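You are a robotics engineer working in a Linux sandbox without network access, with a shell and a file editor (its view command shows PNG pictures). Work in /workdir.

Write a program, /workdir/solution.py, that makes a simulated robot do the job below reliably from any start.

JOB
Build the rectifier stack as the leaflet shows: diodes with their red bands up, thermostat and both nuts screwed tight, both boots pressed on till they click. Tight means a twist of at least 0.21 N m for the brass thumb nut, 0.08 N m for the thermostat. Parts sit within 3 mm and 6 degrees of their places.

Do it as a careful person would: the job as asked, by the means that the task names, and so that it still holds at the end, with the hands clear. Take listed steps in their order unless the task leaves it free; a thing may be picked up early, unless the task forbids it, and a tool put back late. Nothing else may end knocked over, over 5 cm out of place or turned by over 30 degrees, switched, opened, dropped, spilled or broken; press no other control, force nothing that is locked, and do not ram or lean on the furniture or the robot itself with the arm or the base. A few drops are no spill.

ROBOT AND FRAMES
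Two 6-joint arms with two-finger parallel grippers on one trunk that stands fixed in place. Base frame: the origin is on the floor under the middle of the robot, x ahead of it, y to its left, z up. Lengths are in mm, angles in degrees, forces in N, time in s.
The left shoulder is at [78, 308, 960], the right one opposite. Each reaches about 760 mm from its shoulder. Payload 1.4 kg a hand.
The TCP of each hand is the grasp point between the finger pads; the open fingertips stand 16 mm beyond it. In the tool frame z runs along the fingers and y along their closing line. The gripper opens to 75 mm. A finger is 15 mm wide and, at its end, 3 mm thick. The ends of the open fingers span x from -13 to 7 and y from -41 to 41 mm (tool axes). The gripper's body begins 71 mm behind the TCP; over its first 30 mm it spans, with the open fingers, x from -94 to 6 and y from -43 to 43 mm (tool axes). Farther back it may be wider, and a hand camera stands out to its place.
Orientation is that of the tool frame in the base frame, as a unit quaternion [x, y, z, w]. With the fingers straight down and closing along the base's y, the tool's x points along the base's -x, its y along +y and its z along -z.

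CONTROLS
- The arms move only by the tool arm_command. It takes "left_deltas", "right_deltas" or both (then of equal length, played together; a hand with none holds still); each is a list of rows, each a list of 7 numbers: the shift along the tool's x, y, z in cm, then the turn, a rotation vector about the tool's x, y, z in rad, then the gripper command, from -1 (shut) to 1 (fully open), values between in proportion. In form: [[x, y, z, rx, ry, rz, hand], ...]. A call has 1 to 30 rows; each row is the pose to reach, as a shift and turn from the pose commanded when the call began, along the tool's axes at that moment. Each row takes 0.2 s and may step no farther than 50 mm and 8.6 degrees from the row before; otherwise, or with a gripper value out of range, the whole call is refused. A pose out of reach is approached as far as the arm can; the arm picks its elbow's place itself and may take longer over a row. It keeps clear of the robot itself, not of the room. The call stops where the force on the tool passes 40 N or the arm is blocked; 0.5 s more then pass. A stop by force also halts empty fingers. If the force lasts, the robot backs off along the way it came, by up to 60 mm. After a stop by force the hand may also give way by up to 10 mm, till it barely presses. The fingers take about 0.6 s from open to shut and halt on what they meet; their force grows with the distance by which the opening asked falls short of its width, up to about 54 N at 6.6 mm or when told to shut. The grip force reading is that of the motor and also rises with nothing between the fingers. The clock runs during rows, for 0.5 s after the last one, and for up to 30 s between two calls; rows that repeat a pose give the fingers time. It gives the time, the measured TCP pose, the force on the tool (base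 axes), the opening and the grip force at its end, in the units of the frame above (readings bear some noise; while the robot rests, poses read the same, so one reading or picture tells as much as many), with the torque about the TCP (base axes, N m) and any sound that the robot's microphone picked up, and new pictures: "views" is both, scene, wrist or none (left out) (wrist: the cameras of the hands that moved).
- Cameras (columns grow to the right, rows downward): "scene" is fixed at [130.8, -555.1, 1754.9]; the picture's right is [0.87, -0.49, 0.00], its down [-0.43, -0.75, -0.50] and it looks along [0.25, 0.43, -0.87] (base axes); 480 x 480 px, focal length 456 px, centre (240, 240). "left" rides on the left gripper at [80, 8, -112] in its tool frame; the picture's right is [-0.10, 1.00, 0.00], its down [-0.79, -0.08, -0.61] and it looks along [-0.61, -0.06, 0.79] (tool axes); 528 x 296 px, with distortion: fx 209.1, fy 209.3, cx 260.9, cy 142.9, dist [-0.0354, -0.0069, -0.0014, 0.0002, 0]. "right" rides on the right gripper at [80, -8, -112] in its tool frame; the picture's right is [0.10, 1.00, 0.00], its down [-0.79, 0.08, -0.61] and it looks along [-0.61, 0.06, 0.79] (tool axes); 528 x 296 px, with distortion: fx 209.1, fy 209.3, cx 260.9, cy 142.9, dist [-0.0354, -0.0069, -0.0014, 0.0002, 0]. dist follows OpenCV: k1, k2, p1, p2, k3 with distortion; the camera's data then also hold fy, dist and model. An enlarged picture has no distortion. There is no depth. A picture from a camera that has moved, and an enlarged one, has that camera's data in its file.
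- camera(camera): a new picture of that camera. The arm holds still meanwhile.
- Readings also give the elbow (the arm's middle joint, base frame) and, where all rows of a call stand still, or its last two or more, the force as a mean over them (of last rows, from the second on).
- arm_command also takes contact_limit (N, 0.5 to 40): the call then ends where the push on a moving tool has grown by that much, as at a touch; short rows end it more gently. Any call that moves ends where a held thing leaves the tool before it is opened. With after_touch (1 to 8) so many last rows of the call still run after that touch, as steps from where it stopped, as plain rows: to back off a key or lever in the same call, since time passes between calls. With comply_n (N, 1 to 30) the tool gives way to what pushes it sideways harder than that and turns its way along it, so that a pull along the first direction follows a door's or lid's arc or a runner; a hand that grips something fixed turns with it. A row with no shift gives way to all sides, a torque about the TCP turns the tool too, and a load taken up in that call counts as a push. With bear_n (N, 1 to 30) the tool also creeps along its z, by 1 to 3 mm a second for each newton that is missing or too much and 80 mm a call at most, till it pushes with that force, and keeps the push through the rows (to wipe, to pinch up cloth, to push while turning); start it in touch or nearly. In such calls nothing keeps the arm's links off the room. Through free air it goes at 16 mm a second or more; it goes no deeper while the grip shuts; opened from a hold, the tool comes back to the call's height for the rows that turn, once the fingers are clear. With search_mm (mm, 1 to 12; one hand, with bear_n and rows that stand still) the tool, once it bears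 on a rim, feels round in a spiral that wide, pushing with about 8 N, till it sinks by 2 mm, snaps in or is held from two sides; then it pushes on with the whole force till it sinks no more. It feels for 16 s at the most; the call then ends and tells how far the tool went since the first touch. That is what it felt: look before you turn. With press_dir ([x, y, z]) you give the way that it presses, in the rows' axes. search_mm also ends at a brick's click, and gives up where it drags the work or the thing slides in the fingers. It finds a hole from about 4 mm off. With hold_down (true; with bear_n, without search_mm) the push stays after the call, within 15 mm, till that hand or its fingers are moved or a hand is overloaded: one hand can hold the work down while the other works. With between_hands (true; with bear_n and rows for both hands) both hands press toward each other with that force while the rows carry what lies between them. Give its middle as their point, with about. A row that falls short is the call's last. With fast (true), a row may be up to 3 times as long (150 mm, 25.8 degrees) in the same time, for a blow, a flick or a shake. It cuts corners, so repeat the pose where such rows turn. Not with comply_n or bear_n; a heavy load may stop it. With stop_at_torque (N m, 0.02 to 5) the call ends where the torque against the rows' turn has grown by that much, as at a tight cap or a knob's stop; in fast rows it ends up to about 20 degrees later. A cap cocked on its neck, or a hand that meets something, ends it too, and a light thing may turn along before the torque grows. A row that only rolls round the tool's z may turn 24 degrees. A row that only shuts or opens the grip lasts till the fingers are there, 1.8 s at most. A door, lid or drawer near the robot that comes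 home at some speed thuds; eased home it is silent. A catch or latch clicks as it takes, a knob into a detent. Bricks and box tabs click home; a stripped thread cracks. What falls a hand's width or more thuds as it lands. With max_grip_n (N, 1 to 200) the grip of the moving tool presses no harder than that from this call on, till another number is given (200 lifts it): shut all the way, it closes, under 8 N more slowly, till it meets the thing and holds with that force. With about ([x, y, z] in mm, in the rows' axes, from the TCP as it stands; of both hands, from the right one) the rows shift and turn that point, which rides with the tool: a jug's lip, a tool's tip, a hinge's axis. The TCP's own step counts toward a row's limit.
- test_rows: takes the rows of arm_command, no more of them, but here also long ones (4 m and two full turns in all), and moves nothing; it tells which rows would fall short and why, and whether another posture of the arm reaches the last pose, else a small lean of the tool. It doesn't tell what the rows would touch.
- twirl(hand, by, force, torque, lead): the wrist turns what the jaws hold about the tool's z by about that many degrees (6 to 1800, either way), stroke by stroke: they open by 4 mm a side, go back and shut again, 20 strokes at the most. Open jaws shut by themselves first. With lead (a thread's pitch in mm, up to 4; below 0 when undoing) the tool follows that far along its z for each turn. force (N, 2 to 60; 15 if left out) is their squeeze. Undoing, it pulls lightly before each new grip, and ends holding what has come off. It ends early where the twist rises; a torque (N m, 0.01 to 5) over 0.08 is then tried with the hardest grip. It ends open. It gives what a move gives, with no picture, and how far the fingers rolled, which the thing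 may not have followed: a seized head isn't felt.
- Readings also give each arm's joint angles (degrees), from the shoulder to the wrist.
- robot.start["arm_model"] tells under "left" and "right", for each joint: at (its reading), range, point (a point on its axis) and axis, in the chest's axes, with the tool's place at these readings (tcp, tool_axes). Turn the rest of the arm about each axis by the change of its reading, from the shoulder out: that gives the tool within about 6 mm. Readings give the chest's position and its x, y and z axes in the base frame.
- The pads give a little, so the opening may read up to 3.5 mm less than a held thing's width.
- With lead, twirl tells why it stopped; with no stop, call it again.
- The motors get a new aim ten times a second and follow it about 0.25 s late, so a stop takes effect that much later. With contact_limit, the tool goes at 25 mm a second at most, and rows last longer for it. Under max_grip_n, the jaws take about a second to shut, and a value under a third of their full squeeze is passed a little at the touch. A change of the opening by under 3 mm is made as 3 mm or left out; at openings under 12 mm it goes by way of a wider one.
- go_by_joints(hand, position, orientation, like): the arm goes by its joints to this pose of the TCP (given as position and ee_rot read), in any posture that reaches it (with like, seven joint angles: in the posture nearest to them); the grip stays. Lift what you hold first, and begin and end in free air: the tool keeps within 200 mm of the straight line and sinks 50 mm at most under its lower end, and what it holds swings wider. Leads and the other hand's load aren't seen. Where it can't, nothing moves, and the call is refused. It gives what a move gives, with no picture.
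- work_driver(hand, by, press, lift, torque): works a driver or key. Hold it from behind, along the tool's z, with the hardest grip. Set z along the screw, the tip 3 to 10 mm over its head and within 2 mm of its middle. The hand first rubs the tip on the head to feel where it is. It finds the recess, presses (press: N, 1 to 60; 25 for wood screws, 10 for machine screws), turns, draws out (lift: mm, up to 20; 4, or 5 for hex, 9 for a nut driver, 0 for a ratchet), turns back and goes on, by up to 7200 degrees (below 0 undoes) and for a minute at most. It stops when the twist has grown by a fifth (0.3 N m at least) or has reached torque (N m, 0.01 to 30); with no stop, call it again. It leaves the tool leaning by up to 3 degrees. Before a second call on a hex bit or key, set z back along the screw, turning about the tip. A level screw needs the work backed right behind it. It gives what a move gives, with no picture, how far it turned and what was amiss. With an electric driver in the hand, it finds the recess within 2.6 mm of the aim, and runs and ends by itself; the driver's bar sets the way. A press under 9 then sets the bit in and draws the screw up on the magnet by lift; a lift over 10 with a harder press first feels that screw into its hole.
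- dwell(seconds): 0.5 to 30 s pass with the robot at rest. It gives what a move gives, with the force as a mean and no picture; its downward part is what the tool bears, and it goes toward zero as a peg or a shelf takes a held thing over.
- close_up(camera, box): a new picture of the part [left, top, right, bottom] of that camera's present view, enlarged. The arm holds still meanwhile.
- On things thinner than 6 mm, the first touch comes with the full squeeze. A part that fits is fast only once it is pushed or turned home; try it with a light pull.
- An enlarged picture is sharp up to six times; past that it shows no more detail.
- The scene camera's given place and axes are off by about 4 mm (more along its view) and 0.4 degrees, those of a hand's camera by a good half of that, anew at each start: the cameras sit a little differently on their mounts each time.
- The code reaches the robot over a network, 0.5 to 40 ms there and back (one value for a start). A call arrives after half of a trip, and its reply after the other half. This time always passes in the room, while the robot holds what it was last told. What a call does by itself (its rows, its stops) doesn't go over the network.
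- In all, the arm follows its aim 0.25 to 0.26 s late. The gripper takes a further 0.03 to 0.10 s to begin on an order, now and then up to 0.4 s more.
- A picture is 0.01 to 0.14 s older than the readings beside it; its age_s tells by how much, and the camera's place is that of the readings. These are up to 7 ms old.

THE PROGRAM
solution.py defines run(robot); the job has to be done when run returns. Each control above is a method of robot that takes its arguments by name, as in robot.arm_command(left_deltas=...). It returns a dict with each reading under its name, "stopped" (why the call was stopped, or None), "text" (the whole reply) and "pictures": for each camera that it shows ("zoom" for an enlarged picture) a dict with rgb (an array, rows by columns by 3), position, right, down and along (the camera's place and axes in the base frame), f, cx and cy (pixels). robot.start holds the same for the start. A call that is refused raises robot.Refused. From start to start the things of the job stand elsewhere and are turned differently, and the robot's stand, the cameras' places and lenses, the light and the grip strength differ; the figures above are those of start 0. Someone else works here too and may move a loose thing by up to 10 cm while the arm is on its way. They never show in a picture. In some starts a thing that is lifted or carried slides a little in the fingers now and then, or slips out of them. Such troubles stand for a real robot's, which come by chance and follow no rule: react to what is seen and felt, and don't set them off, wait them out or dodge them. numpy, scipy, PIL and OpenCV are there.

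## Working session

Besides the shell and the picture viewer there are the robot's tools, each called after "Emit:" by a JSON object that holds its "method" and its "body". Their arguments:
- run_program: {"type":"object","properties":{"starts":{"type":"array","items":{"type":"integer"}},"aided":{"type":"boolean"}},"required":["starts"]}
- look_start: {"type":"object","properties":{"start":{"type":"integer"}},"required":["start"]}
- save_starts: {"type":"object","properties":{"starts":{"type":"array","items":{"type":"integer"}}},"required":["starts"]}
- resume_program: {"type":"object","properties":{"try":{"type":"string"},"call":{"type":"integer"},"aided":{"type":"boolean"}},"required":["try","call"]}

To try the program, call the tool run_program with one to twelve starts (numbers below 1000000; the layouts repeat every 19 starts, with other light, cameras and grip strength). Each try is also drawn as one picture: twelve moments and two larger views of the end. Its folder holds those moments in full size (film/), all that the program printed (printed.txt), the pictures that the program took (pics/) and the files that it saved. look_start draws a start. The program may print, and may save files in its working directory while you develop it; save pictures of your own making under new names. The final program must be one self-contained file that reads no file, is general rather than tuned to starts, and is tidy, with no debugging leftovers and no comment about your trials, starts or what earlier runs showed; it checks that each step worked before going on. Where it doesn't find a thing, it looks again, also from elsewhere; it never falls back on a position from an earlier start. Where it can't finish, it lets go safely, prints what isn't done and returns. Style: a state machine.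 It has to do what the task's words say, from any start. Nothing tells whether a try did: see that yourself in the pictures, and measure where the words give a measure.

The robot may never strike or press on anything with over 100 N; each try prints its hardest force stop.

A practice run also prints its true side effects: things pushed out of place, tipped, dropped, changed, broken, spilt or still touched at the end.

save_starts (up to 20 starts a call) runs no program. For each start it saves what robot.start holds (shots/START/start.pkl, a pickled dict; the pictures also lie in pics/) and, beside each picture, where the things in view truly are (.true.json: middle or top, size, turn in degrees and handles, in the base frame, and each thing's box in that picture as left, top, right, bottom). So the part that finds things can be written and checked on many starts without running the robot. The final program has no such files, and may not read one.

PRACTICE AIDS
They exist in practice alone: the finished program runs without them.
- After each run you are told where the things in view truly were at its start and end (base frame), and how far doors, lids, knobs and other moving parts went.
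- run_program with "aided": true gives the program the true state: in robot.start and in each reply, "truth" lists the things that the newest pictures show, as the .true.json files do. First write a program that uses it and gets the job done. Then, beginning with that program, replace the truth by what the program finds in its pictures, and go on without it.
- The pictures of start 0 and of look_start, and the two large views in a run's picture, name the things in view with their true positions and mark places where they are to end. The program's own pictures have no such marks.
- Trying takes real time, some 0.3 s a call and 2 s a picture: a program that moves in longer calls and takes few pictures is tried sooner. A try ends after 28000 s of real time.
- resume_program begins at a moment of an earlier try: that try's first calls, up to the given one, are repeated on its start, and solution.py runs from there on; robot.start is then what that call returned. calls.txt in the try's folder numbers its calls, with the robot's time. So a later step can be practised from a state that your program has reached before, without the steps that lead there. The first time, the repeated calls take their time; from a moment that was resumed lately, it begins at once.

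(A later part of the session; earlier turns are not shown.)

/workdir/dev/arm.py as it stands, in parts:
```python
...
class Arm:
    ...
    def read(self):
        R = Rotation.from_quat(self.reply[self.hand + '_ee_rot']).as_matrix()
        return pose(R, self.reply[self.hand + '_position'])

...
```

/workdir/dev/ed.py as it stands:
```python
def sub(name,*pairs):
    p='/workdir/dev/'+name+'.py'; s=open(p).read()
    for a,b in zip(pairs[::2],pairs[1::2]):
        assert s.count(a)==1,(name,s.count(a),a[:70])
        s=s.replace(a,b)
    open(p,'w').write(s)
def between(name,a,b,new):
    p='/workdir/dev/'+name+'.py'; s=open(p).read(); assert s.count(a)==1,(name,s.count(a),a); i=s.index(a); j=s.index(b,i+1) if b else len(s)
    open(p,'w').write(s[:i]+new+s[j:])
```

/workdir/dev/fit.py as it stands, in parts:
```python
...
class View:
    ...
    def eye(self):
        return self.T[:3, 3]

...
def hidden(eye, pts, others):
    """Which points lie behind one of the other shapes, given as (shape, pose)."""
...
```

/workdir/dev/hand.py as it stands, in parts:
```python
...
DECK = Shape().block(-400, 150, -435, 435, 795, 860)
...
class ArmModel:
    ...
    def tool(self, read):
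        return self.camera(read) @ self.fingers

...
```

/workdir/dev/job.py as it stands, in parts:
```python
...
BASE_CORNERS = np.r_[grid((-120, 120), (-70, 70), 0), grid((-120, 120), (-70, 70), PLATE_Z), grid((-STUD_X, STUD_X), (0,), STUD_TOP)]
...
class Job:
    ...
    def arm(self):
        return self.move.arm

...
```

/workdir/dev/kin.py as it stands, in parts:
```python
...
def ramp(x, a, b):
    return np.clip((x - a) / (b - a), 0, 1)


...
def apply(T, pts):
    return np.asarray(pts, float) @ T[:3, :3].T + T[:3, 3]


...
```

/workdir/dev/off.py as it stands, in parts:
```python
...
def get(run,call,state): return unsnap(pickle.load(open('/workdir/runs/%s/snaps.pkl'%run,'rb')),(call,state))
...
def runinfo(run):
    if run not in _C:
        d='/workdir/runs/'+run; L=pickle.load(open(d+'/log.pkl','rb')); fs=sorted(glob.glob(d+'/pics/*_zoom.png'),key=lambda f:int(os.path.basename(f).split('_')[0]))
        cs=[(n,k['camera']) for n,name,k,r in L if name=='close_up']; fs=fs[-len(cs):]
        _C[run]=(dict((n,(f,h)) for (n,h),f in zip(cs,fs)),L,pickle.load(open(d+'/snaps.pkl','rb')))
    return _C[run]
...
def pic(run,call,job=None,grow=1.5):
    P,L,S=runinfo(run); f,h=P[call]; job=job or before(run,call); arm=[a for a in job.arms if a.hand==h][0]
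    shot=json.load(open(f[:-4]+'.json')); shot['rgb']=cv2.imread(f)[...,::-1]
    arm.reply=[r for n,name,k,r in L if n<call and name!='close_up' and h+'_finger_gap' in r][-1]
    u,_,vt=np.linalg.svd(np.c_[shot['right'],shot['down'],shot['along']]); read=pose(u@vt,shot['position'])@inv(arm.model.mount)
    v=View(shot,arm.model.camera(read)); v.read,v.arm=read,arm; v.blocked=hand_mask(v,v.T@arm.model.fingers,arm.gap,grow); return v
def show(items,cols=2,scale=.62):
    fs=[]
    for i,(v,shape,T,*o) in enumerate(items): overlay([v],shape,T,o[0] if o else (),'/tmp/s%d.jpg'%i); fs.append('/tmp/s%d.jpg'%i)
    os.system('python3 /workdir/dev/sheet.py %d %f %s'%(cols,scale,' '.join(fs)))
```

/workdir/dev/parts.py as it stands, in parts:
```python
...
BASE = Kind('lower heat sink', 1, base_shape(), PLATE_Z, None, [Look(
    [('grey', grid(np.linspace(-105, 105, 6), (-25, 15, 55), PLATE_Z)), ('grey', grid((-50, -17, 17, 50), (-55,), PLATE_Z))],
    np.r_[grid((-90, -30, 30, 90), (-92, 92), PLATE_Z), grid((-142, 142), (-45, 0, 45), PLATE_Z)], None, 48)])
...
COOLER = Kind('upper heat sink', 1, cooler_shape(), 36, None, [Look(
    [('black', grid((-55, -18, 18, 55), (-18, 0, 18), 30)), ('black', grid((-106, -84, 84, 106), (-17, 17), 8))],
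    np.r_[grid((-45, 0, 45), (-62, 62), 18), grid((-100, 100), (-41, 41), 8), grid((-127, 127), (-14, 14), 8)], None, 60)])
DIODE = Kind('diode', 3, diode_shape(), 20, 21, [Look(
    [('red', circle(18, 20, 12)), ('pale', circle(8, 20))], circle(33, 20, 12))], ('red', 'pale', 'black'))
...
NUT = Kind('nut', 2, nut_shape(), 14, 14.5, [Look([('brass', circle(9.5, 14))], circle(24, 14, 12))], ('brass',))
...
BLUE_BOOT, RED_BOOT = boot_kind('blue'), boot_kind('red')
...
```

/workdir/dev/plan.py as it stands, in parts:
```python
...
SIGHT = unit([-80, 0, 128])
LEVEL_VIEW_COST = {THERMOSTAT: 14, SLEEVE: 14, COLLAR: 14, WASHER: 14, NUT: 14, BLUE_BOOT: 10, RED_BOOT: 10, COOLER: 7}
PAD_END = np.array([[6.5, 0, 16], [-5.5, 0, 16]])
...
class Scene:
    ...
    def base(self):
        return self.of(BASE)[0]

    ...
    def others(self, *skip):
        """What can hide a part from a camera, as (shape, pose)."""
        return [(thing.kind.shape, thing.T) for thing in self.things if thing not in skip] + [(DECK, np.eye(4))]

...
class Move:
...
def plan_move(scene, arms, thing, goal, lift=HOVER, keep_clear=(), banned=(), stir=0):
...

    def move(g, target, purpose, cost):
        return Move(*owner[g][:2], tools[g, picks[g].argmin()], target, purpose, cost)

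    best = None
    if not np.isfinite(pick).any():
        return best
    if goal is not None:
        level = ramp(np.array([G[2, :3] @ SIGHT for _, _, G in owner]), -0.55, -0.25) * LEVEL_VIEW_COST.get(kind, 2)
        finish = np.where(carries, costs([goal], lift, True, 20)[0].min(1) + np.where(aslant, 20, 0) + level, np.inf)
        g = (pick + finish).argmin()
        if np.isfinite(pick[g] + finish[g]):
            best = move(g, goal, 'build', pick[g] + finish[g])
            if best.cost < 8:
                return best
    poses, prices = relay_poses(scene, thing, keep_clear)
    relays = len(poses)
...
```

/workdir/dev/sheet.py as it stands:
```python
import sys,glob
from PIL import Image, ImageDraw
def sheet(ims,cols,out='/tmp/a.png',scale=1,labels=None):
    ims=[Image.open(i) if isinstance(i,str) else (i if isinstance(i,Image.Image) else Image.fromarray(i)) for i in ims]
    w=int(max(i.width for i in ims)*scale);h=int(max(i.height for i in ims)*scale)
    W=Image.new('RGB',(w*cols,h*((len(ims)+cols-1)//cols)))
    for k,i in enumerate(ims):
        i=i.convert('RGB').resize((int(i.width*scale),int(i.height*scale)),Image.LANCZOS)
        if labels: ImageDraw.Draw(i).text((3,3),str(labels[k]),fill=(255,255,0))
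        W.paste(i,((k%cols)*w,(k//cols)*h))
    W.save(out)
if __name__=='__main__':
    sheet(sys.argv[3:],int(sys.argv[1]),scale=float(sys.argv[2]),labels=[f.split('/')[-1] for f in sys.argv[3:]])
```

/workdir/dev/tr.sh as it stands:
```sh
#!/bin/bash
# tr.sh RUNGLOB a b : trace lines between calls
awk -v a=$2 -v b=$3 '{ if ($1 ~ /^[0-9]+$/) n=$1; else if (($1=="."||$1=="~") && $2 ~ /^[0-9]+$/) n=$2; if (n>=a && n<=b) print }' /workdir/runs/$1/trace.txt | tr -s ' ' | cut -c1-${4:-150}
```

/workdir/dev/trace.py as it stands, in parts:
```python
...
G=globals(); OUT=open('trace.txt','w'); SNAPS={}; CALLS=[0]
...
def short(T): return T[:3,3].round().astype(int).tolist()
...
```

```bash
cd /workdir/dev; for s in 182 183; do grep found /workdir/runs/048_start$s/trace.txt | grep -o "collar\[[^ ]*" | tr '\n' ' '; echo; done; ./tr.sh '048*183' 357 376 170 | tac | awk '!/~/ || !s[$2 $3]++' | tac | grep -v found; ./tr.sh '048*183' 808 817 170 | tac | awk '!/~/ || !s[$2 $3]++' | tac;  ./tr.sh '048*183' 570 581 170 | tac | awk '!/~/ || !s[$2 $3]++' | tac
```

```text
collar[351,-35]0.85 collar[440,-23]0.85 collar[625,-384]0.74 
collar[284,-496]0.68 collar[555,-614]0.86 collar[284,-497]0.73 
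 ~ 357 look_at 0.80/0.80 n171 d [-1.1 0.26 -1.3] r [0.13 0.59 -0.20]
357 PLAN upper bar
 move build right lean 52 w 50 cost 14.4 from [576 -582 736] r 587 to [348 -64 799]
 cpu 13.2
357 INSPECT upper bar
359 GRASP upper bar
 . 360 r grasp z 752.3 lag [-0.03 0.38 0.77] [0.30 -0.20 0.10] F [-7 1 1] tq -0.03 gap 63.6 
 . 361 r grasp z 747.4 lag [0.03 0.59 1.0] [0.20 -0.40 0.10] F [1 0 0] tq 0.01 gap 63.6 
 . 362 r grip z 747.1 lag [-0.27 -0.31 0.75] [-0.00 -0.30 -0.10] F [5 -1 1] tq 0.10 gap 49.4 
 . 363 r rise z 766.8 lag [-2.8 4.2 -9.7] [1.7 0.80 0.50] F [3 0 -5] tq -0.03 gap 49.4 
363 CARRY upper bar
 ~ 364 look_in_hand 0.72/0.72 n149 d [0.66 -0.18 0.29] r [0.18 0.37 -0.45]
366 ALIGN upper bar
 ~ 368 look_at_base 0.00/0.00 n0 d [0.00 0.00 0.00] r [0.00 0.00 0.00]
 TROUBLE the lower heat sink is not where it was
368 RECOVER upper bar
 . 369 r recover z 893.7 lag [-6.2 -0.99 -6.2] [-0.30 1.9 0.40] F [1 0 -6] tq 0.01 gap 49.4 
369 SET_DOWN upper bar
 ~ 371 look_in_hand 0.71/0.71 n152 d [0.16 0.06 0.05] r [0.12 0.09 -0.20]
 . 372 r set_down z 749.0 lag [-12.7 -1.7 -10.6] [-0.30 3.8 -0.20] F [-2 0 -1] tq 0.03 gap 49.4 
 . 373 r set_down z 746.7 lag [-8.7 -1.3 -7.5] [-0.10 2.6 -0.30] F [0 0 0] tq 0.01 gap 49.4 
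 . 374 r grip z 752.5 lag [-2.3 -0.58 -1.6] [-0.10 0.60 -0.30] F [0 0 -1] tq -0.01 gap 63.6 
 . 375 r rise z 791.7 lag [-0.16 0.37 -0.44] [0.10 -0.00 -0.10] F [1 1 -5] tq -0.05 gap 63.6 
375 SURVEY 
 . anchor 376 was [-0.21 -0.01 -0.26] now [0.10 -0.30 0.20] 
 . anchor 379 was [-0.11 -0.31 -0.06] now [0.00 0.00 0.00] 
 . anchor 399 was [0.57 0.50 -1.0] now [0.40 -0.20 0.40] 
 . 808 r press z 840.1 lag [-2.1 -0.54 5.0] [0.10 0.10 -0.10] F [2 1 14] tq 0.04 gap 0.20 
 . 809 r press z 839.5 lag [-1.5 -0.35 7.0] [0.10 -0.00 -0.10] F [-2 -1 20] tq 0.00 gap 0.20 heard: snap
 . 810 r grip z 839.6 lag [-1.6 -0.35 7.1] [0.10 -0.00 -0.10] F [-1 -1 19] tq 0.04 gap 0.20 
 . 811 r rise z 876.7 lag [-0.64 0.20 -0.92] [0.10 -0.00 0.00] F [0 0 -1] tq -0.02 gap 0.20 
811 VERIFY red boot
 ~ 813 look_at_base 0.73/0.73 n63 d [0.43 0.27 -0.43] r [0.11 0.00 -0.03]
 ~ 813 look_at_seat 0.76/0.77 n150 d [0.68 0.29 -1.0] r [-0.00 0.26 0.00]
 CHECK 0.76 150 [0.79 1.0 -1.3] -1.1 0.05 
813 CHOOSE_PART 
 TROUBLE the lower heat sink is not where it was
813 FINISH 
 . anchor 814 was [-0.01 0.39 -0.76] now [-0.10 -0.30 -0.10] 
END 816 cpu 284.9
 . 570 r insert z 850.9 lag [0.91 0.89 1.3] [-0.00 -0.40 0.20] F [0 0 1] tq 0.02 gap 22.8 
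 . 571 r insert z 846.8 lag [1.0 0.67 1.3] [-0.00 -0.40 0.20] F [2 2 0] tq 0.02 gap 22.8 
571 LOWER washer
 . 572 r lower z 842.6 lag [0.75 1.1 2.0] [-0.00 -0.50 0.20] F [0 0 1] tq -0.01 gap 22.8 
 . 573 r lower z 837.6 lag [0.67 1.0 2.1] [-0.00 -0.40 0.20] F [1 0 2] tq 0.00 gap 22.8 
 . 574 r grip z 836.2 lag [-0.53 0.81 0.70] [0.20 -0.10 0.20] F [-1 -2 0] tq 0.03 gap 32.6 
 . 575 r rise z 864.3 lag [-0.71 0.30 -1.2] [-0.00 0.20 0.20] F [-1 -1 -1] tq 0.02 gap 32.6 
575 VERIFY washer
 ~ 577 look_at_base 0.80/0.80 n95 d [-0.04 -0.10 0.15] r [-0.06 -0.07 0.02]
 ~ 577 look_at_seat 0.27/0.31 n123 d [-3.4 -1.3 3.3] r [1.7 2.0 -0.00]
 CHECK 0.27 123 [-3.0 -2.0 3.4] 3.3 2.6 NOT
 ~ 580 look_at_base 0.78/0.79 n91 d [-0.53 0.86 -0.87] r [-0.06 0.05 0.13]
 ~ 580 look_at_seat 0.52/0.52 n69 d [-0.33 0.42 -0.67] r [-0.23 -0.90 0.00]
 CHECK 0.52 69 [-0.42 0.33 -1.5] -0.67 0.90 
580 CHOOSE_PART 
580 PLAN nut
 move build right lean 10 w 28.8 cost 0.09 from [409 -301 730] r 349 to [253 -41 824]
580 INSPECT nut
```

```bash
cd /workdir/dev; cat > /tmp/b7.py <<'E'
exec(open('/workdir/dev/off.py').read())
run='048_start183'; job=get(run,366,'ALIGN')
V=[pic(run,c,job) for c in (367,368)]
print(V[0].eye.round(),job.arm.tool.round(2),short(job.scene.base.T),short(job.part.T),DECK.boxes)
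for v in V:
    pts=apply(job.scene.base.T,BASE_CORNERS)
    for sh,T in job.scene.others(job.scene.base):
        h=hidden(v.eye,pts,[(sh,T)])
        if h.any(): print(short(T),h.sum())
show([(v,BASE.shape,job.scene.base.T) for v in V],2,.7)
E
python3 /tmp/b7.py
```

```text
[206. -41. 885.] [[ -0.65   0.22   0.73 341.47]
 [  0.14   0.98  -0.17 -64.28]
 [ -0.75  -0.01  -0.67 869.82]
 [  0.     0.     0.     1.  ]] [348, -64, 730] [573, -576, 754] [(-400, -435, 795, 150, 435, 860)]
[336, -116, 775] 1
[336, -116, 775] 1
```

View /tmp/a.png

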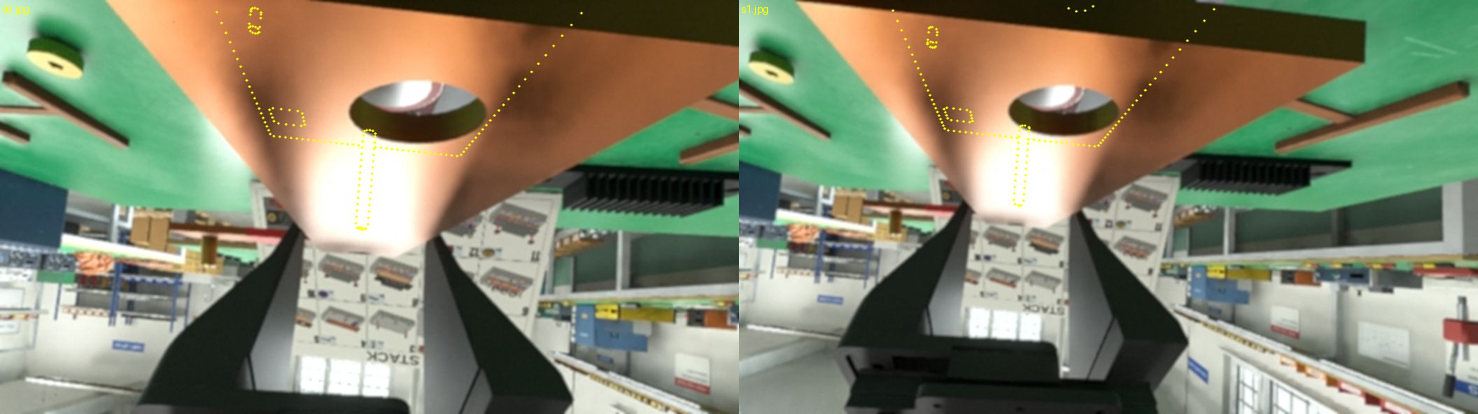

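```bash
cd /workdir/dev; cat > /tmp/e.py <<'E'
exec(open('/workdir/dev/ed.py').read())
sub('plan',"BLUE_BOOT: 10, RED_BOOT: 10, COOLER: 7}","BLUE_BOOT: 10, RED_BOOT: 10, DIODE: 2}",
"level = ramp(np.array([G[2, :3] @ SIGHT for _, _, G in owner]), -0.55, -0.25) * LEVEL_VIEW_COST.get(kind, 2)",
"level = 2 * ramp(np.array([G[2, :3] @ SIGHT for _, _, G in owner]), -0.55, 0.05) * LEVEL_VIEW_COST.get(kind, 7)")
E
python3 /tmp/e.py; ./tr.sh '048*186' 413 530 150 | tac | awk '!/~/ || !s[$2 $3]++' | tac | grep -v anchor | head -90
```

```text
 ~ 413 look_at_base 0.81/0.82 n119 d [-0.38 0.86 1.1] r [0.10 -0.42 -0.16]
 ~ 413 look_at_seat 0.88/0.90 n185 d [0.78 -0.74 -0.27] r [0.23 0.37 0.12]
 CHECK 0.88 185 [1.1 0.08 0.95] 0.45 0.33 
413 CHOOSE_PART 
413 PLAN upper heat sink
 move drag left lean 49 w 8.2 cost 17.8 from [771 199 730] r 717 to [667 259 730]
 cpu 9.7
413 INSPECT upper heat sink
 ~ 418 look_at 0.45/0.52 n548 d [14.3 -0.01 5.0] r [-2.3 5.0 -4.1]
418 SEARCH upper heat sink
 at [836 210 730] 0.64
425 PLAN upper heat sink
 move rake left lean 52 w 0 cost -4.1 from [836 210 730] r 781 to [736 210 730]
425 INSPECT upper heat sink
 ~ 428 look_at 0.81/0.84 n327 d [2.7 -0.01 -3.9] r [0.33 0.39 0.26]
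428 RAKE upper heat sink
 . 429 l rake z 747.0 lag [-0.84 0.07 -0.06] [-0.00 -0.30 -0.20] F [-10 0 3] tq -0.02 gap 0.00 
 . 430 l rake z 745.2 lag [10.4 0.82 18.9] [-0.60 -3.8 0.40] F [-8 1 5] tq 0.04 gap 0.00 
 . 431 l rake z 738.2 lag [9.1 0.57 11.6] [-0.60 -3.0 0.50] F [5 0 0] tq -0.01 gap 0.00 
 . 432 l rake z 745.8 lag [-0.90 -0.39 -1.4] [0.10 0.30 0.10] F [3 0 -1] tq 0.01 gap 0.00 
 . 433 l grip z 745.7 lag [-1.00 -0.39 -1.5] [0.00 0.30 0.20] F [1 0 -1] tq -0.02 gap 0.00 
 . 434 l rise z 783.2 lag [0.03 0.41 -1.9] [0.10 0.00 0.20] F [2 -1 -1] tq 0.01 gap 0.00 
434 SEARCH upper heat sink
 at [835 213 731] 0.68
441 PLAN upper heat sink
 move rake left lean 56 w 0 cost -4.3 from [835 213 731] r 780 to [735 213 731]
441 INSPECT upper heat sink
 ~ 444 look_at 0.84/0.89 n277 d [2.9 -2.4 -4.8] r [1.3 -0.78 0.44]
444 RAKE upper heat sink
 . 445 l rake z 748.6 lag [0.16 -0.42 0.97] [-0.30 0.10 0.00] F [-7 0 2] tq -0.06 gap 0.00 
 . 446 l rake z 745.4 lag [10.3 0.31 18.7] [-0.80 -4.2 0.80] F [-5 1 4] tq 0.02 gap 0.00 
 . 447 l rake z 739.1 lag [8.8 -0.16 12.2] [-0.80 -3.1 0.60] F [4 -1 0] tq 0.02 gap 0.00 
 . 448 l rake z 747.8 lag [1.0 -0.15 0.13] [0.00 0.20 -0.10] F [-2 1 1] tq 0.02 gap 0.00 
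 . 449 l grip z 747.8 lag [1.0 -0.15 0.13] [0.00 0.20 -0.10] F [-2 -1 2] tq 0.01 gap 0.00 
 . 450 l rise z 785.7 lag [-0.04 -0.14 0.11] [0.10 -0.00 -0.10] F [2 0 -1] tq 0.03 gap 0.00 
450 SEARCH upper heat sink
 at [831 208 731] 0.76
457 PLAN upper heat sink
 move rake left lean 56 w 0 cost -4.9 from [831 208 731] r 776 to [731 208 731]
457 INSPECT upper heat sink
 ~ 460 look_at 0.76/0.77 n255 d [-0.52 -0.22 -3.4] r [0.34 0.48 0.42]
460 RAKE upper heat sink
 . 461 l rake z 749.8 lag [0.31 0.45 0.52] [0.10 -0.00 -0.00] F [-10 0 3] tq -0.02 gap 0.00 
 . 462 l rake z 747.4 lag [11.6 -0.99 17.7] [0.30 -3.9 -0.50] F [8 -1 1] tq -0.02 gap 0.00 
 . 463 l rake z 740.6 lag [9.5 0.99 10.6] [0.60 -2.9 -0.20] F [4 0 -1] tq 0.02 gap 0.00 
 . 464 l rake z 748.7 lag [-0.03 0.27 -0.68] [0.10 0.30 0.20] F [2 0 0] tq -0.02 gap 0.00 
 . 465 l grip z 748.6 lag [-0.13 0.27 -0.78] [0.10 0.30 0.20] F [0 0 -1] tq 0.00 gap 0.00 
 . 466 l rise z 786.6 lag [-0.30 1.2 -0.79] [0.10 0.20 0.30] F [0 -1 -2] tq 0.03 gap 0.00 
466 SEARCH upper heat sink
 at [823 209 732] 0.60
473 PLAN upper heat sink
 move rake left lean 50 w 0 cost -5.7 from [823 209 732] r 768 to [723 209 732]
473 INSPECT upper heat sink
 ~ 476 look_at 0.81/0.85 n382 d [2.9 0.74 -4.7] r [1.1 0.68 -0.07]
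476 RAKE upper heat sink
 . 477 l rake z 752.7 lag [1.7 -0.02 2.9] [-0.30 -0.50 -0.10] F [-8 -1 2] tq -0.02 gap 0.00 
 . 478 l rake z 748.5 lag [13.9 0.84 17.0] [-0.40 -4.3 1.0] F [7 1 2] tq -0.03 gap 0.00 
 . 479 l rake z 741.5 lag [10.2 0.59 9.6] [-0.30 -2.9 0.80] F [4 0 -1] tq 0.04 gap 0.00 
 . 480 l rake z 749.6 lag [-0.27 -0.21 -0.37] [-0.10 0.20 0.00] F [-2 0 1] tq 0.03 gap 0.00 
 . 481 l grip z 749.7 lag [-0.27 -0.21 -0.27] [-0.10 0.20 0.00] F [-2 1 0] tq 0.02 gap 0.00 
 . 482 l rise z 786.3 lag [-0.54 -0.52 -1.6] [0.00 0.10 -0.10] F [3 -1 -1] tq 0.01 gap 0.00 
482 SEARCH upper heat sink
 at [821 211 730] 0.66
489 PLAN upper heat sink
 move rake left lean 50 w 0 cost -6.0 from [821 211 730] r 766 to [721 211 730]
489 INSPECT upper heat sink
 ~ 492 look_at 0.83/0.85 n459 d [1.1 -1.5 -3.1] r [0.20 0.58 -0.13]
492 RAKE upper heat sink
 . 493 l rake z 753.5 lag [2.0 0.34 3.4] [0.00 -0.50 -0.20] F [-10 0 5] tq 0.03 gap 0.00 
 . 494 l rake z 748.8 lag [13.0 0.88 16.4] [-0.30 -4.3 0.60] F [5 0 2] tq -0.01 gap 0.00 
 . 495 l rake z 742.3 lag [9.3 0.12 9.5] [-0.50 -3.0 0.40] F [6 0 -2] tq 0.00 gap 0.00 
 . 496 l rake z 750.4 lag [-0.92 -0.84 -0.04] [0.00 0.20 0.10] F [0 1 2] tq 0.01 gap 0.00 
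 . 497 l grip z 750.4 lag [-0.92 -0.94 -0.04] [0.00 0.20 0.10] F [-1 0 0] tq 0.00 gap 0.00 
 . 498 l rise z 787.2 lag [-0.59 -0.65 -1.2] [0.00 -0.00 0.00] F [4 -1 -3] tq 0.01 gap 0.00 
498 SEARCH upper heat sink
 at [818 209 730] 0.67
505 PLAN upper heat sink
 move rake left lean 47 w 0 cost -6.2 from [818 209 730] r 763 to [718 209 730]
505 INSPECT upper heat sink
 ~ 508 look_at 0.86/0.86 n444 d [0.40 0.31 -2.4] r [-0.05 0.50 0.28]
508 RAKE upper heat sink
 . 509 l rake z 752.3 lag [-0.13 -0.39 0.98] [0.10 -0.20 -0.00] F [-6 0 1] tq -0.02 gap 0.00 
 . 510 l rake z 748.2 lag [11.3 0.83 14.1] [-0.10 -3.7 0.70] F [-8 2 4] tq 0.03 gap 0.00 
 . 511 l rake z 742.4 lag [7.6 0.20 7.9] [-0.30 -2.5 0.50] F [4 0 -1] tq 0.02 gap 0.00 
 . 512 l rake z 751.7 lag [0.10 0.42 0.29] [0.10 -0.00 -0.00] F [-1 1 2] tq 0.05 gap 0.00 
 . 513 l grip z 751.8 lag [0.10 0.32 0.39] [0.10 -0.00 -0.00] F [0 -1 0] tq -0.01 gap 0.00 
 . 514 l rise z 787.3 lag [-0.16 -0.09 -2.0] [0.10 -0.10 -0.00] F [1 1 -2] tq 0.02 gap 0.00 
514 SEARCH upper heat sink
 at [787 212 731] 0.71
521 PLAN upper heat sink
```

```bash
cd /workdir/dev; t(){ ./tr.sh "$1" $2 $3 150 | tac | awk '!/~/ || !s[$2 $3]++' | tac | grep -v anchor | grep -v cpu; echo; }; t '048*182' 469 517 | grep -v ' rake z'; t '048*175' 333 345;  t '048*175' 387 402
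```

```text
 ~ 474 look_at 0.63/0.65 n598 d [2.3 3.6 -2.2] r [0.71 -0.65 0.51]
474 PLAN upper heat sink
 move rake left lean 47 w 0 cost -3.3 from [728 500 731] r 697 to [648 500 731]
474 INSPECT upper heat sink
 ~ 477 look_at 0.69/0.69 n397 d [-0.82 -0.86 -2.7] r [-0.45 0.79 0.03]
477 PLAN upper heat sink
 move rake left lean 50 w 0 cost -3.5 from [733 480 730] r 696 to [664 440 730]
477 INSPECT upper heat sink
 ~ 480 look_at 0.62/0.64 n286 d [-5.9 17.0 -0.82] r [-0.26 -0.74 -0.50]
480 PLAN upper heat sink
 move drag left lean 55 w 8.2 cost 144.6 from [728 497 731] r 696 to [678 411 731]
480 INSPECT upper heat sink
 ~ 483 look_at 0.58/0.60 n672 d [-0.32 2.2 -2.6] r [-0.03 -0.09 0.00]
483 SEARCH upper heat sink
 at [726 497 731] 0.55
490 PLAN upper heat sink
 move drag left lean 54 w 8.2 cost 146.8 from [726 497 731] r 694 to [676 410 731]
490 INSPECT upper heat sink
 ~ 493 look_at 0.56/0.57 n651 d [3.3 -0.79 -3.5] r [-0.58 0.00 -1.7]
493 SEARCH upper heat sink
 at [724 495 732] 0.53
500 PLAN upper heat sink
 move rake left lean 50 w 0 cost -3.0 from [724 495 732] r 692 to [667 438 732]
500 INSPECT upper heat sink
 ~ 503 look_at 0.75/0.75 n279 d [3.8 2.5 -4.0] r [0.80 -0.54 0.38]
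503 RAKE upper heat sink
 . 508 l grip z 754.2 lag [1.4 1.4 4.0] [0.80 -0.70 -0.00] F [1 0 2] tq 0.02 gap 0.00 
 . 509 l rise z 787.5 lag [-1.0 1.1 -0.68] [0.30 0.00 0.00] F [4 0 -1] tq 0.01 gap 0.00 
509 SEARCH upper heat sink
 at [698 462 731] 0.63
516 PLAN upper heat sink
 move drag left lean 40 w 8.2 cost 20.7 from [698 462 731] r 658 to [668 410 731]
516 INSPECT upper heat sink

 ~ 333 look_at_base 0.84/0.84 n193 d [-0.57 -0.20 0.74] r [-0.08 0.01 -0.04]
 ~ 333 look_at_seat 0.66/0.67 n147 d [0.07 0.08 -0.37] r [0.42 0.38 0.00]
 CHECK 0.66 147 [1.4 -0.44 0.28] -0.37 0.61 
333 CHOOSE_PART 
333 PLAN upper bar
 move relay right lean 22 w 50 cost 11.3 from [584 -130 734] r 550 to [280 -85 730]
333 INSPECT upper bar
 ~ 338 look_at 0.86/0.86 n247 d [1.1 -2.0 -0.79] r [0.44 -0.06 -0.27]
338 GRASP upper bar
 . 339 r grasp z 756.4 lag [-0.78 0.32 4.1] [-0.10 0.40 0.30] F [-6 -2 6] tq 0.01 gap 63.6 
 . 340 r grasp z 754.3 lag [-1.2 0.39 9.2] [0.40 0.30 0.40] F [2 1 13] tq 0.12 gap 63.4 
 . 341 r grip z 754.4 lag [-1.2 0.39 9.3] [0.40 0.30 0.40] F [2 1 13] tq 0.10 gap 63.5 
 . 342 r rise z 782.1 lag [0.22 0.77 -1.0] [0.30 -0.00 0.10] F [6 3 -2] tq -0.03 gap 63.7 
342 PLAN upper bar
 move relay right lean 17 w 50 cost 13.5 from [585 -132 734] r 551 to [280 -85 730]
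342 INSPECT upper bar
 ~ 345 look_at 0.85/0.85 n210 d [0.50 1.1 -0.33] r [0.11 0.03 -0.01]
345 GRASP upper bar

 ~ 389 look_at 0.75/0.76 n649 d [-1.2 1.0 -2.9] r [-0.23 0.17 -0.16]
389 GRASP upper heat sink
 . 390 l grasp z 753.1 lag [-0.37 -0.34 3.3] [0.00 -0.10 0.20] F [8 4 1] tq -0.01 gap 17.7 
 . 391 l grasp z 751.4 lag [0.41 -0.15 7.0] [0.10 -0.20 0.30] F [-4 -3 6] tq -0.02 gap 17.7 
 . 392 l grip z 751.5 lag [0.51 -0.15 7.1] [0.10 -0.20 0.30] F [-4 -2 8] tq 0.00 gap 17.7 
 . 393 l rise z 781.8 lag [0.67 -0.14 -0.58] [0.10 0.00 0.20] F [-1 -1 -1] tq 0.00 gap 17.7 
393 PLAN upper heat sink
 move drag left lean 54 w 8.2 cost 43.4 from [740 582 731] r 736 to [671 542 731]
393 INSPECT upper heat sink
 ~ 396 look_at 0.73/0.74 n640 d [0.80 -0.76 -2.3] r [0.17 0.09 0.00]
396 GRASP upper heat sink
 . 397 l grasp z 755.4 lag [0.49 -0.95 0.63] [-0.10 -0.00 0.10] F [-8 -5 2] tq 0.02 gap 17.7 
 . 398 l grasp z 753.1 lag [1.8 -0.54 4.4] [0.10 -0.30 0.20] F [6 3 3] tq -0.11 gap 17.7 
 . 399 l grip z 752.4 lag [1.3 -0.54 3.7] [0.10 -0.30 0.20] F [3 2 4] tq -0.04 gap 17.7 
 . 400 l rise z 784.4 lag [0.27 -0.42 -2.3] [-0.10 0.10 0.20] F [-4 -2 0] tq -0.02 gap 17.7 
400 SEARCH upper heat sink
 at [741 581 731] 0.67
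```

```bash
cd /workdir/dev; t(){ ./tr.sh "$1" $2 $3 150 | tac | awk '!/~/ || !s[$2 $3]++' | tac | grep -v anchor | grep -v cpu; echo; }; t '048*178' 636 660; t '048*173' 620 636;  t '048*173' 104 118; t '048*182' 168 184
```

```text
 ~ 637 look_at_base 0.76/0.77 n187 d [-0.80 -0.71 0.65] r [-0.12 0.02 0.03]
 ~ 637 look_at_seat 0.72/0.72 n111 d [0.02 -0.03 0.02] r [-0.44 0.02 -0.00]
 CHECK 0.72 111 [0.05 -0.02 0.67] 0.02 0.56 
637 CHOOSE_PART 
637 PLAN nut
 move build right lean 25 w 28.8 cost 1.3 from [621 -476 730] r 588 to [464 -60 824]
637 INSPECT nut
 ~ 642 look_at 0.58/0.60 n136 d [3.7 -2.3 -2.9] r [0.14 -0.65 -0.04]
642 GRASP nut
 . 643 r grasp z 758.6 lag [4.7 2.9 7.1] [-0.10 -1.1 1.1] F [-5 5 5] tq 0.07 gap 42.6 
 . 644 r grip z 758.6 lag [4.7 3.0 7.1] [-0.10 -1.1 1.1] F [-6 5 5] tq 0.05 gap 42.6 
 . 645 r rise z 790.2 lag [-0.31 1.7 0.35] [0.20 -0.10 0.40] F [10 -3 -1] tq 0.06 gap 43.0 
645 PLAN nut
 move build right lean 25 w 28.8 cost 4.0 from [623 -478 730] r 590 to [464 -60 824]
645 INSPECT nut
 ~ 648 look_at 0.57/0.59 n136 d [2.2 1.4 -2.4] r [0.78 0.35 0.91]
648 GRASP nut
 . 649 r grasp z 773.0 lag [-1.4 -7.1 22.7] [-3.5 0.10 -2.3] F [-13 10 27] tq -0.56 gap 43.0 
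 . 650 r grip z 773.0 lag [-1.4 -7.2 22.7] [-3.6 0.20 -2.4] F [-12 10 26] tq -0.57 gap 43.0 
 . 651 r rise z 787.2 lag [-0.55 -0.30 -1.5] [-0.30 0.00 -0.50] F [5 -2 0] tq -0.05 gap 43.0 
651 SEARCH nut
 at [625 -479 730] 0.66
658 PLAN nut
 move build right lean 29 w 28.8 cost 6.0 from [625 -479 730] r 592 to [464 -60 824]
658 INSPECT nut

 ~ 620 look_in_hand 0.49/0.50 n131 d [0.83 -0.22 -0.61] r [0.59 1.2 -0.36]
620 SET_DOWN nut
 ~ 622 look_in_hand 0.75/0.75 n134 d [0.10 0.17 -0.10] r [0.03 -0.02 0.02]
 . 623 r set_down z 749.2 lag [-1.5 1.1 -1.0] [0.50 0.60 -0.00] F [-1 1 1] tq -0.01 gap 28.0 
 . 624 r set_down z 746.4 lag [-0.10 -0.48 1.3] [0.10 -0.10 -0.00] F [-2 2 5] tq -0.04 gap 28.0 
 . 625 r grip z 746.4 lag [-0.10 -0.58 1.3] [0.10 -0.10 -0.20] F [-1 0 3] tq 0.00 gap 42.8 
 . 626 r rise z 782.8 lag [0.32 0.12 -0.35] [0.10 -0.10 -0.20] F [0 0 -2] tq 0.01 gap 42.8 
 ~ 627 look_at 0.31/0.34 n168 d [1.4 -1.5 3.1] r [0.45 0.45 0.00]
627 SEARCH nut
 at [414 -561 730] 0.74
632 PLAN nut
 move build right lean 9 w 28.8 cost 0.18 from [414 -561 730] r 439 to [446 -54 824]
632 INSPECT nut
 ~ 634 look_at 0.59/0.59 n135 d [0.88 -1.2 -1.2] r [-0.16 -0.25 -0.05]
634 GRASP nut
 . 635 r grasp z 754.4 lag [-1.5 -0.58 1.4] [-0.30 0.00 -0.10] F [-2 2 0] tq -0.05 gap 42.6 
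 . 636 r grasp z 749.3 lag [-0.90 -0.56 1.7] [-0.30 -0.10 0.00] F [-1 0 2] tq -0.03 gap 42.6 

 . 104 r rise z 858.5 lag [0.40 -0.52 -1.3] [-0.40 0.00 0.00] F [0 0 -3] tq -0.01 gap 22.1 
 ~ 106 look_at_base 0.84/0.85 n195 d [2.6 -1.8 -0.08] r [-0.09 -0.08 -0.19]
106 SITE_BASE 
 base [350 -37 730] -10.8 None
106 CHOOSE_PART 
106 PLAN thermostat
 move build right lean 49 w 22 cost 9.8 from [593 -211 740] r 532 lying to [340 -89 775]
106 INSPECT thermostat
 ~ 108 look_at 0.17/0.32 n151 d [37.1 10.3 2.9] r [-5.0 5.8 -7.8]
108 SEARCH thermostat
 at [650 -189 741] lying 0.65
115 PLAN thermostat
 move build right lean 51 w 22 cost 9.1 from [650 -189 741] r 590 lying to [340 -89 775]
115 INSPECT thermostat
 ~ 117 look_at 0.81/0.81 n165 d [1.8 0.43 0.90] r [-0.52 0.82 -0.53]
117 GRASP thermostat
 . 118 r grasp z 752.5 lag [-0.10 0.08 1.3] [0.00 -0.20 0.30] F [0 0 1] tq 0.04 gap 36.1 

 . 168 r grip z 747.5 lag [-0.57 1.8 1.7] [0.70 -0.20 -0.10] F [-2 1 4] tq -0.05 gap 35.7 
 . 169 r rise z 782.8 lag [0.75 1.1 -1.1] [0.20 0.00 -0.20] F [0 -1 -2] tq -0.01 gap 35.7 
 ~ 170 look_at 0.70/0.70 n181 d [-0.24 0.55 0.00] r [0.00 -0.36 0.24]
170 PLAN thermostat
 move build left lean 50 w 22 cost 8.6 from [400 -159 741] r 565 lying to [387 76 775]
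170 INSPECT thermostat
 ~ 175 look_at 0.03/0.06 n166 d [2.6 -3.6 2.2] r [0.20 4.4 -4.0]
175 SEARCH thermostat
 at [320 -154 740] lying 0.59
182 PLAN thermostat
 move build left lean 44 w 22 cost 12.2 from [320 -154 740] r 513 lying to [387 76 775]
182 INSPECT thermostat
 ~ 184 look_at 0.65/0.65 n180 d [0.75 -0.58 -0.28] r [-0.50 -0.59 -0.68]
184 GRASP thermostat
```

```bash
cd /workdir/dev; cat > /tmp/b7.py <<'E'
exec(open('/workdir/dev/off.py').read())
run='048_start178'; P,L,S=runinfo(run); job=get(run,648,'GRASP')
print([c for c in P if 640<c<662])
for k in ((642,'GRASP'),(648,'GRASP')):
    j=get(run,*k); print(j.move.tool.round(2)[:3], j.seems)
print([(t.kind.name,short(t.T)) for t in job.scene.things if not t.built])
V=[pic(run,c,job) for c in P if 640<c<659]
show([(v,NUT.shape,job.part.T) for v in V],3,.5)
E
python3 /tmp/b7.py
```

```text
[642, 648, 652, 655, 658, 661]
[[  -0.87    0.26    0.41  619.66]
 [   0.23    0.97   -0.11 -477.17]
 [  -0.42    0.     -0.91  748.37]] -1.4541310079665908
[[  -0.78    0.5     0.38  621.02]
 [   0.45    0.87   -0.21 -474.38]
 [  -0.43    0.01   -0.9   748.39]] -1.2154548111741528
[('lower heat sink', [406, 18, 730]), ('blue boot', [598, 569, 739]), ('nut', [624, -476, 730]), ('red boot', [266, 406, 739]), ('washer rest', [449, -425, 730])]
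```

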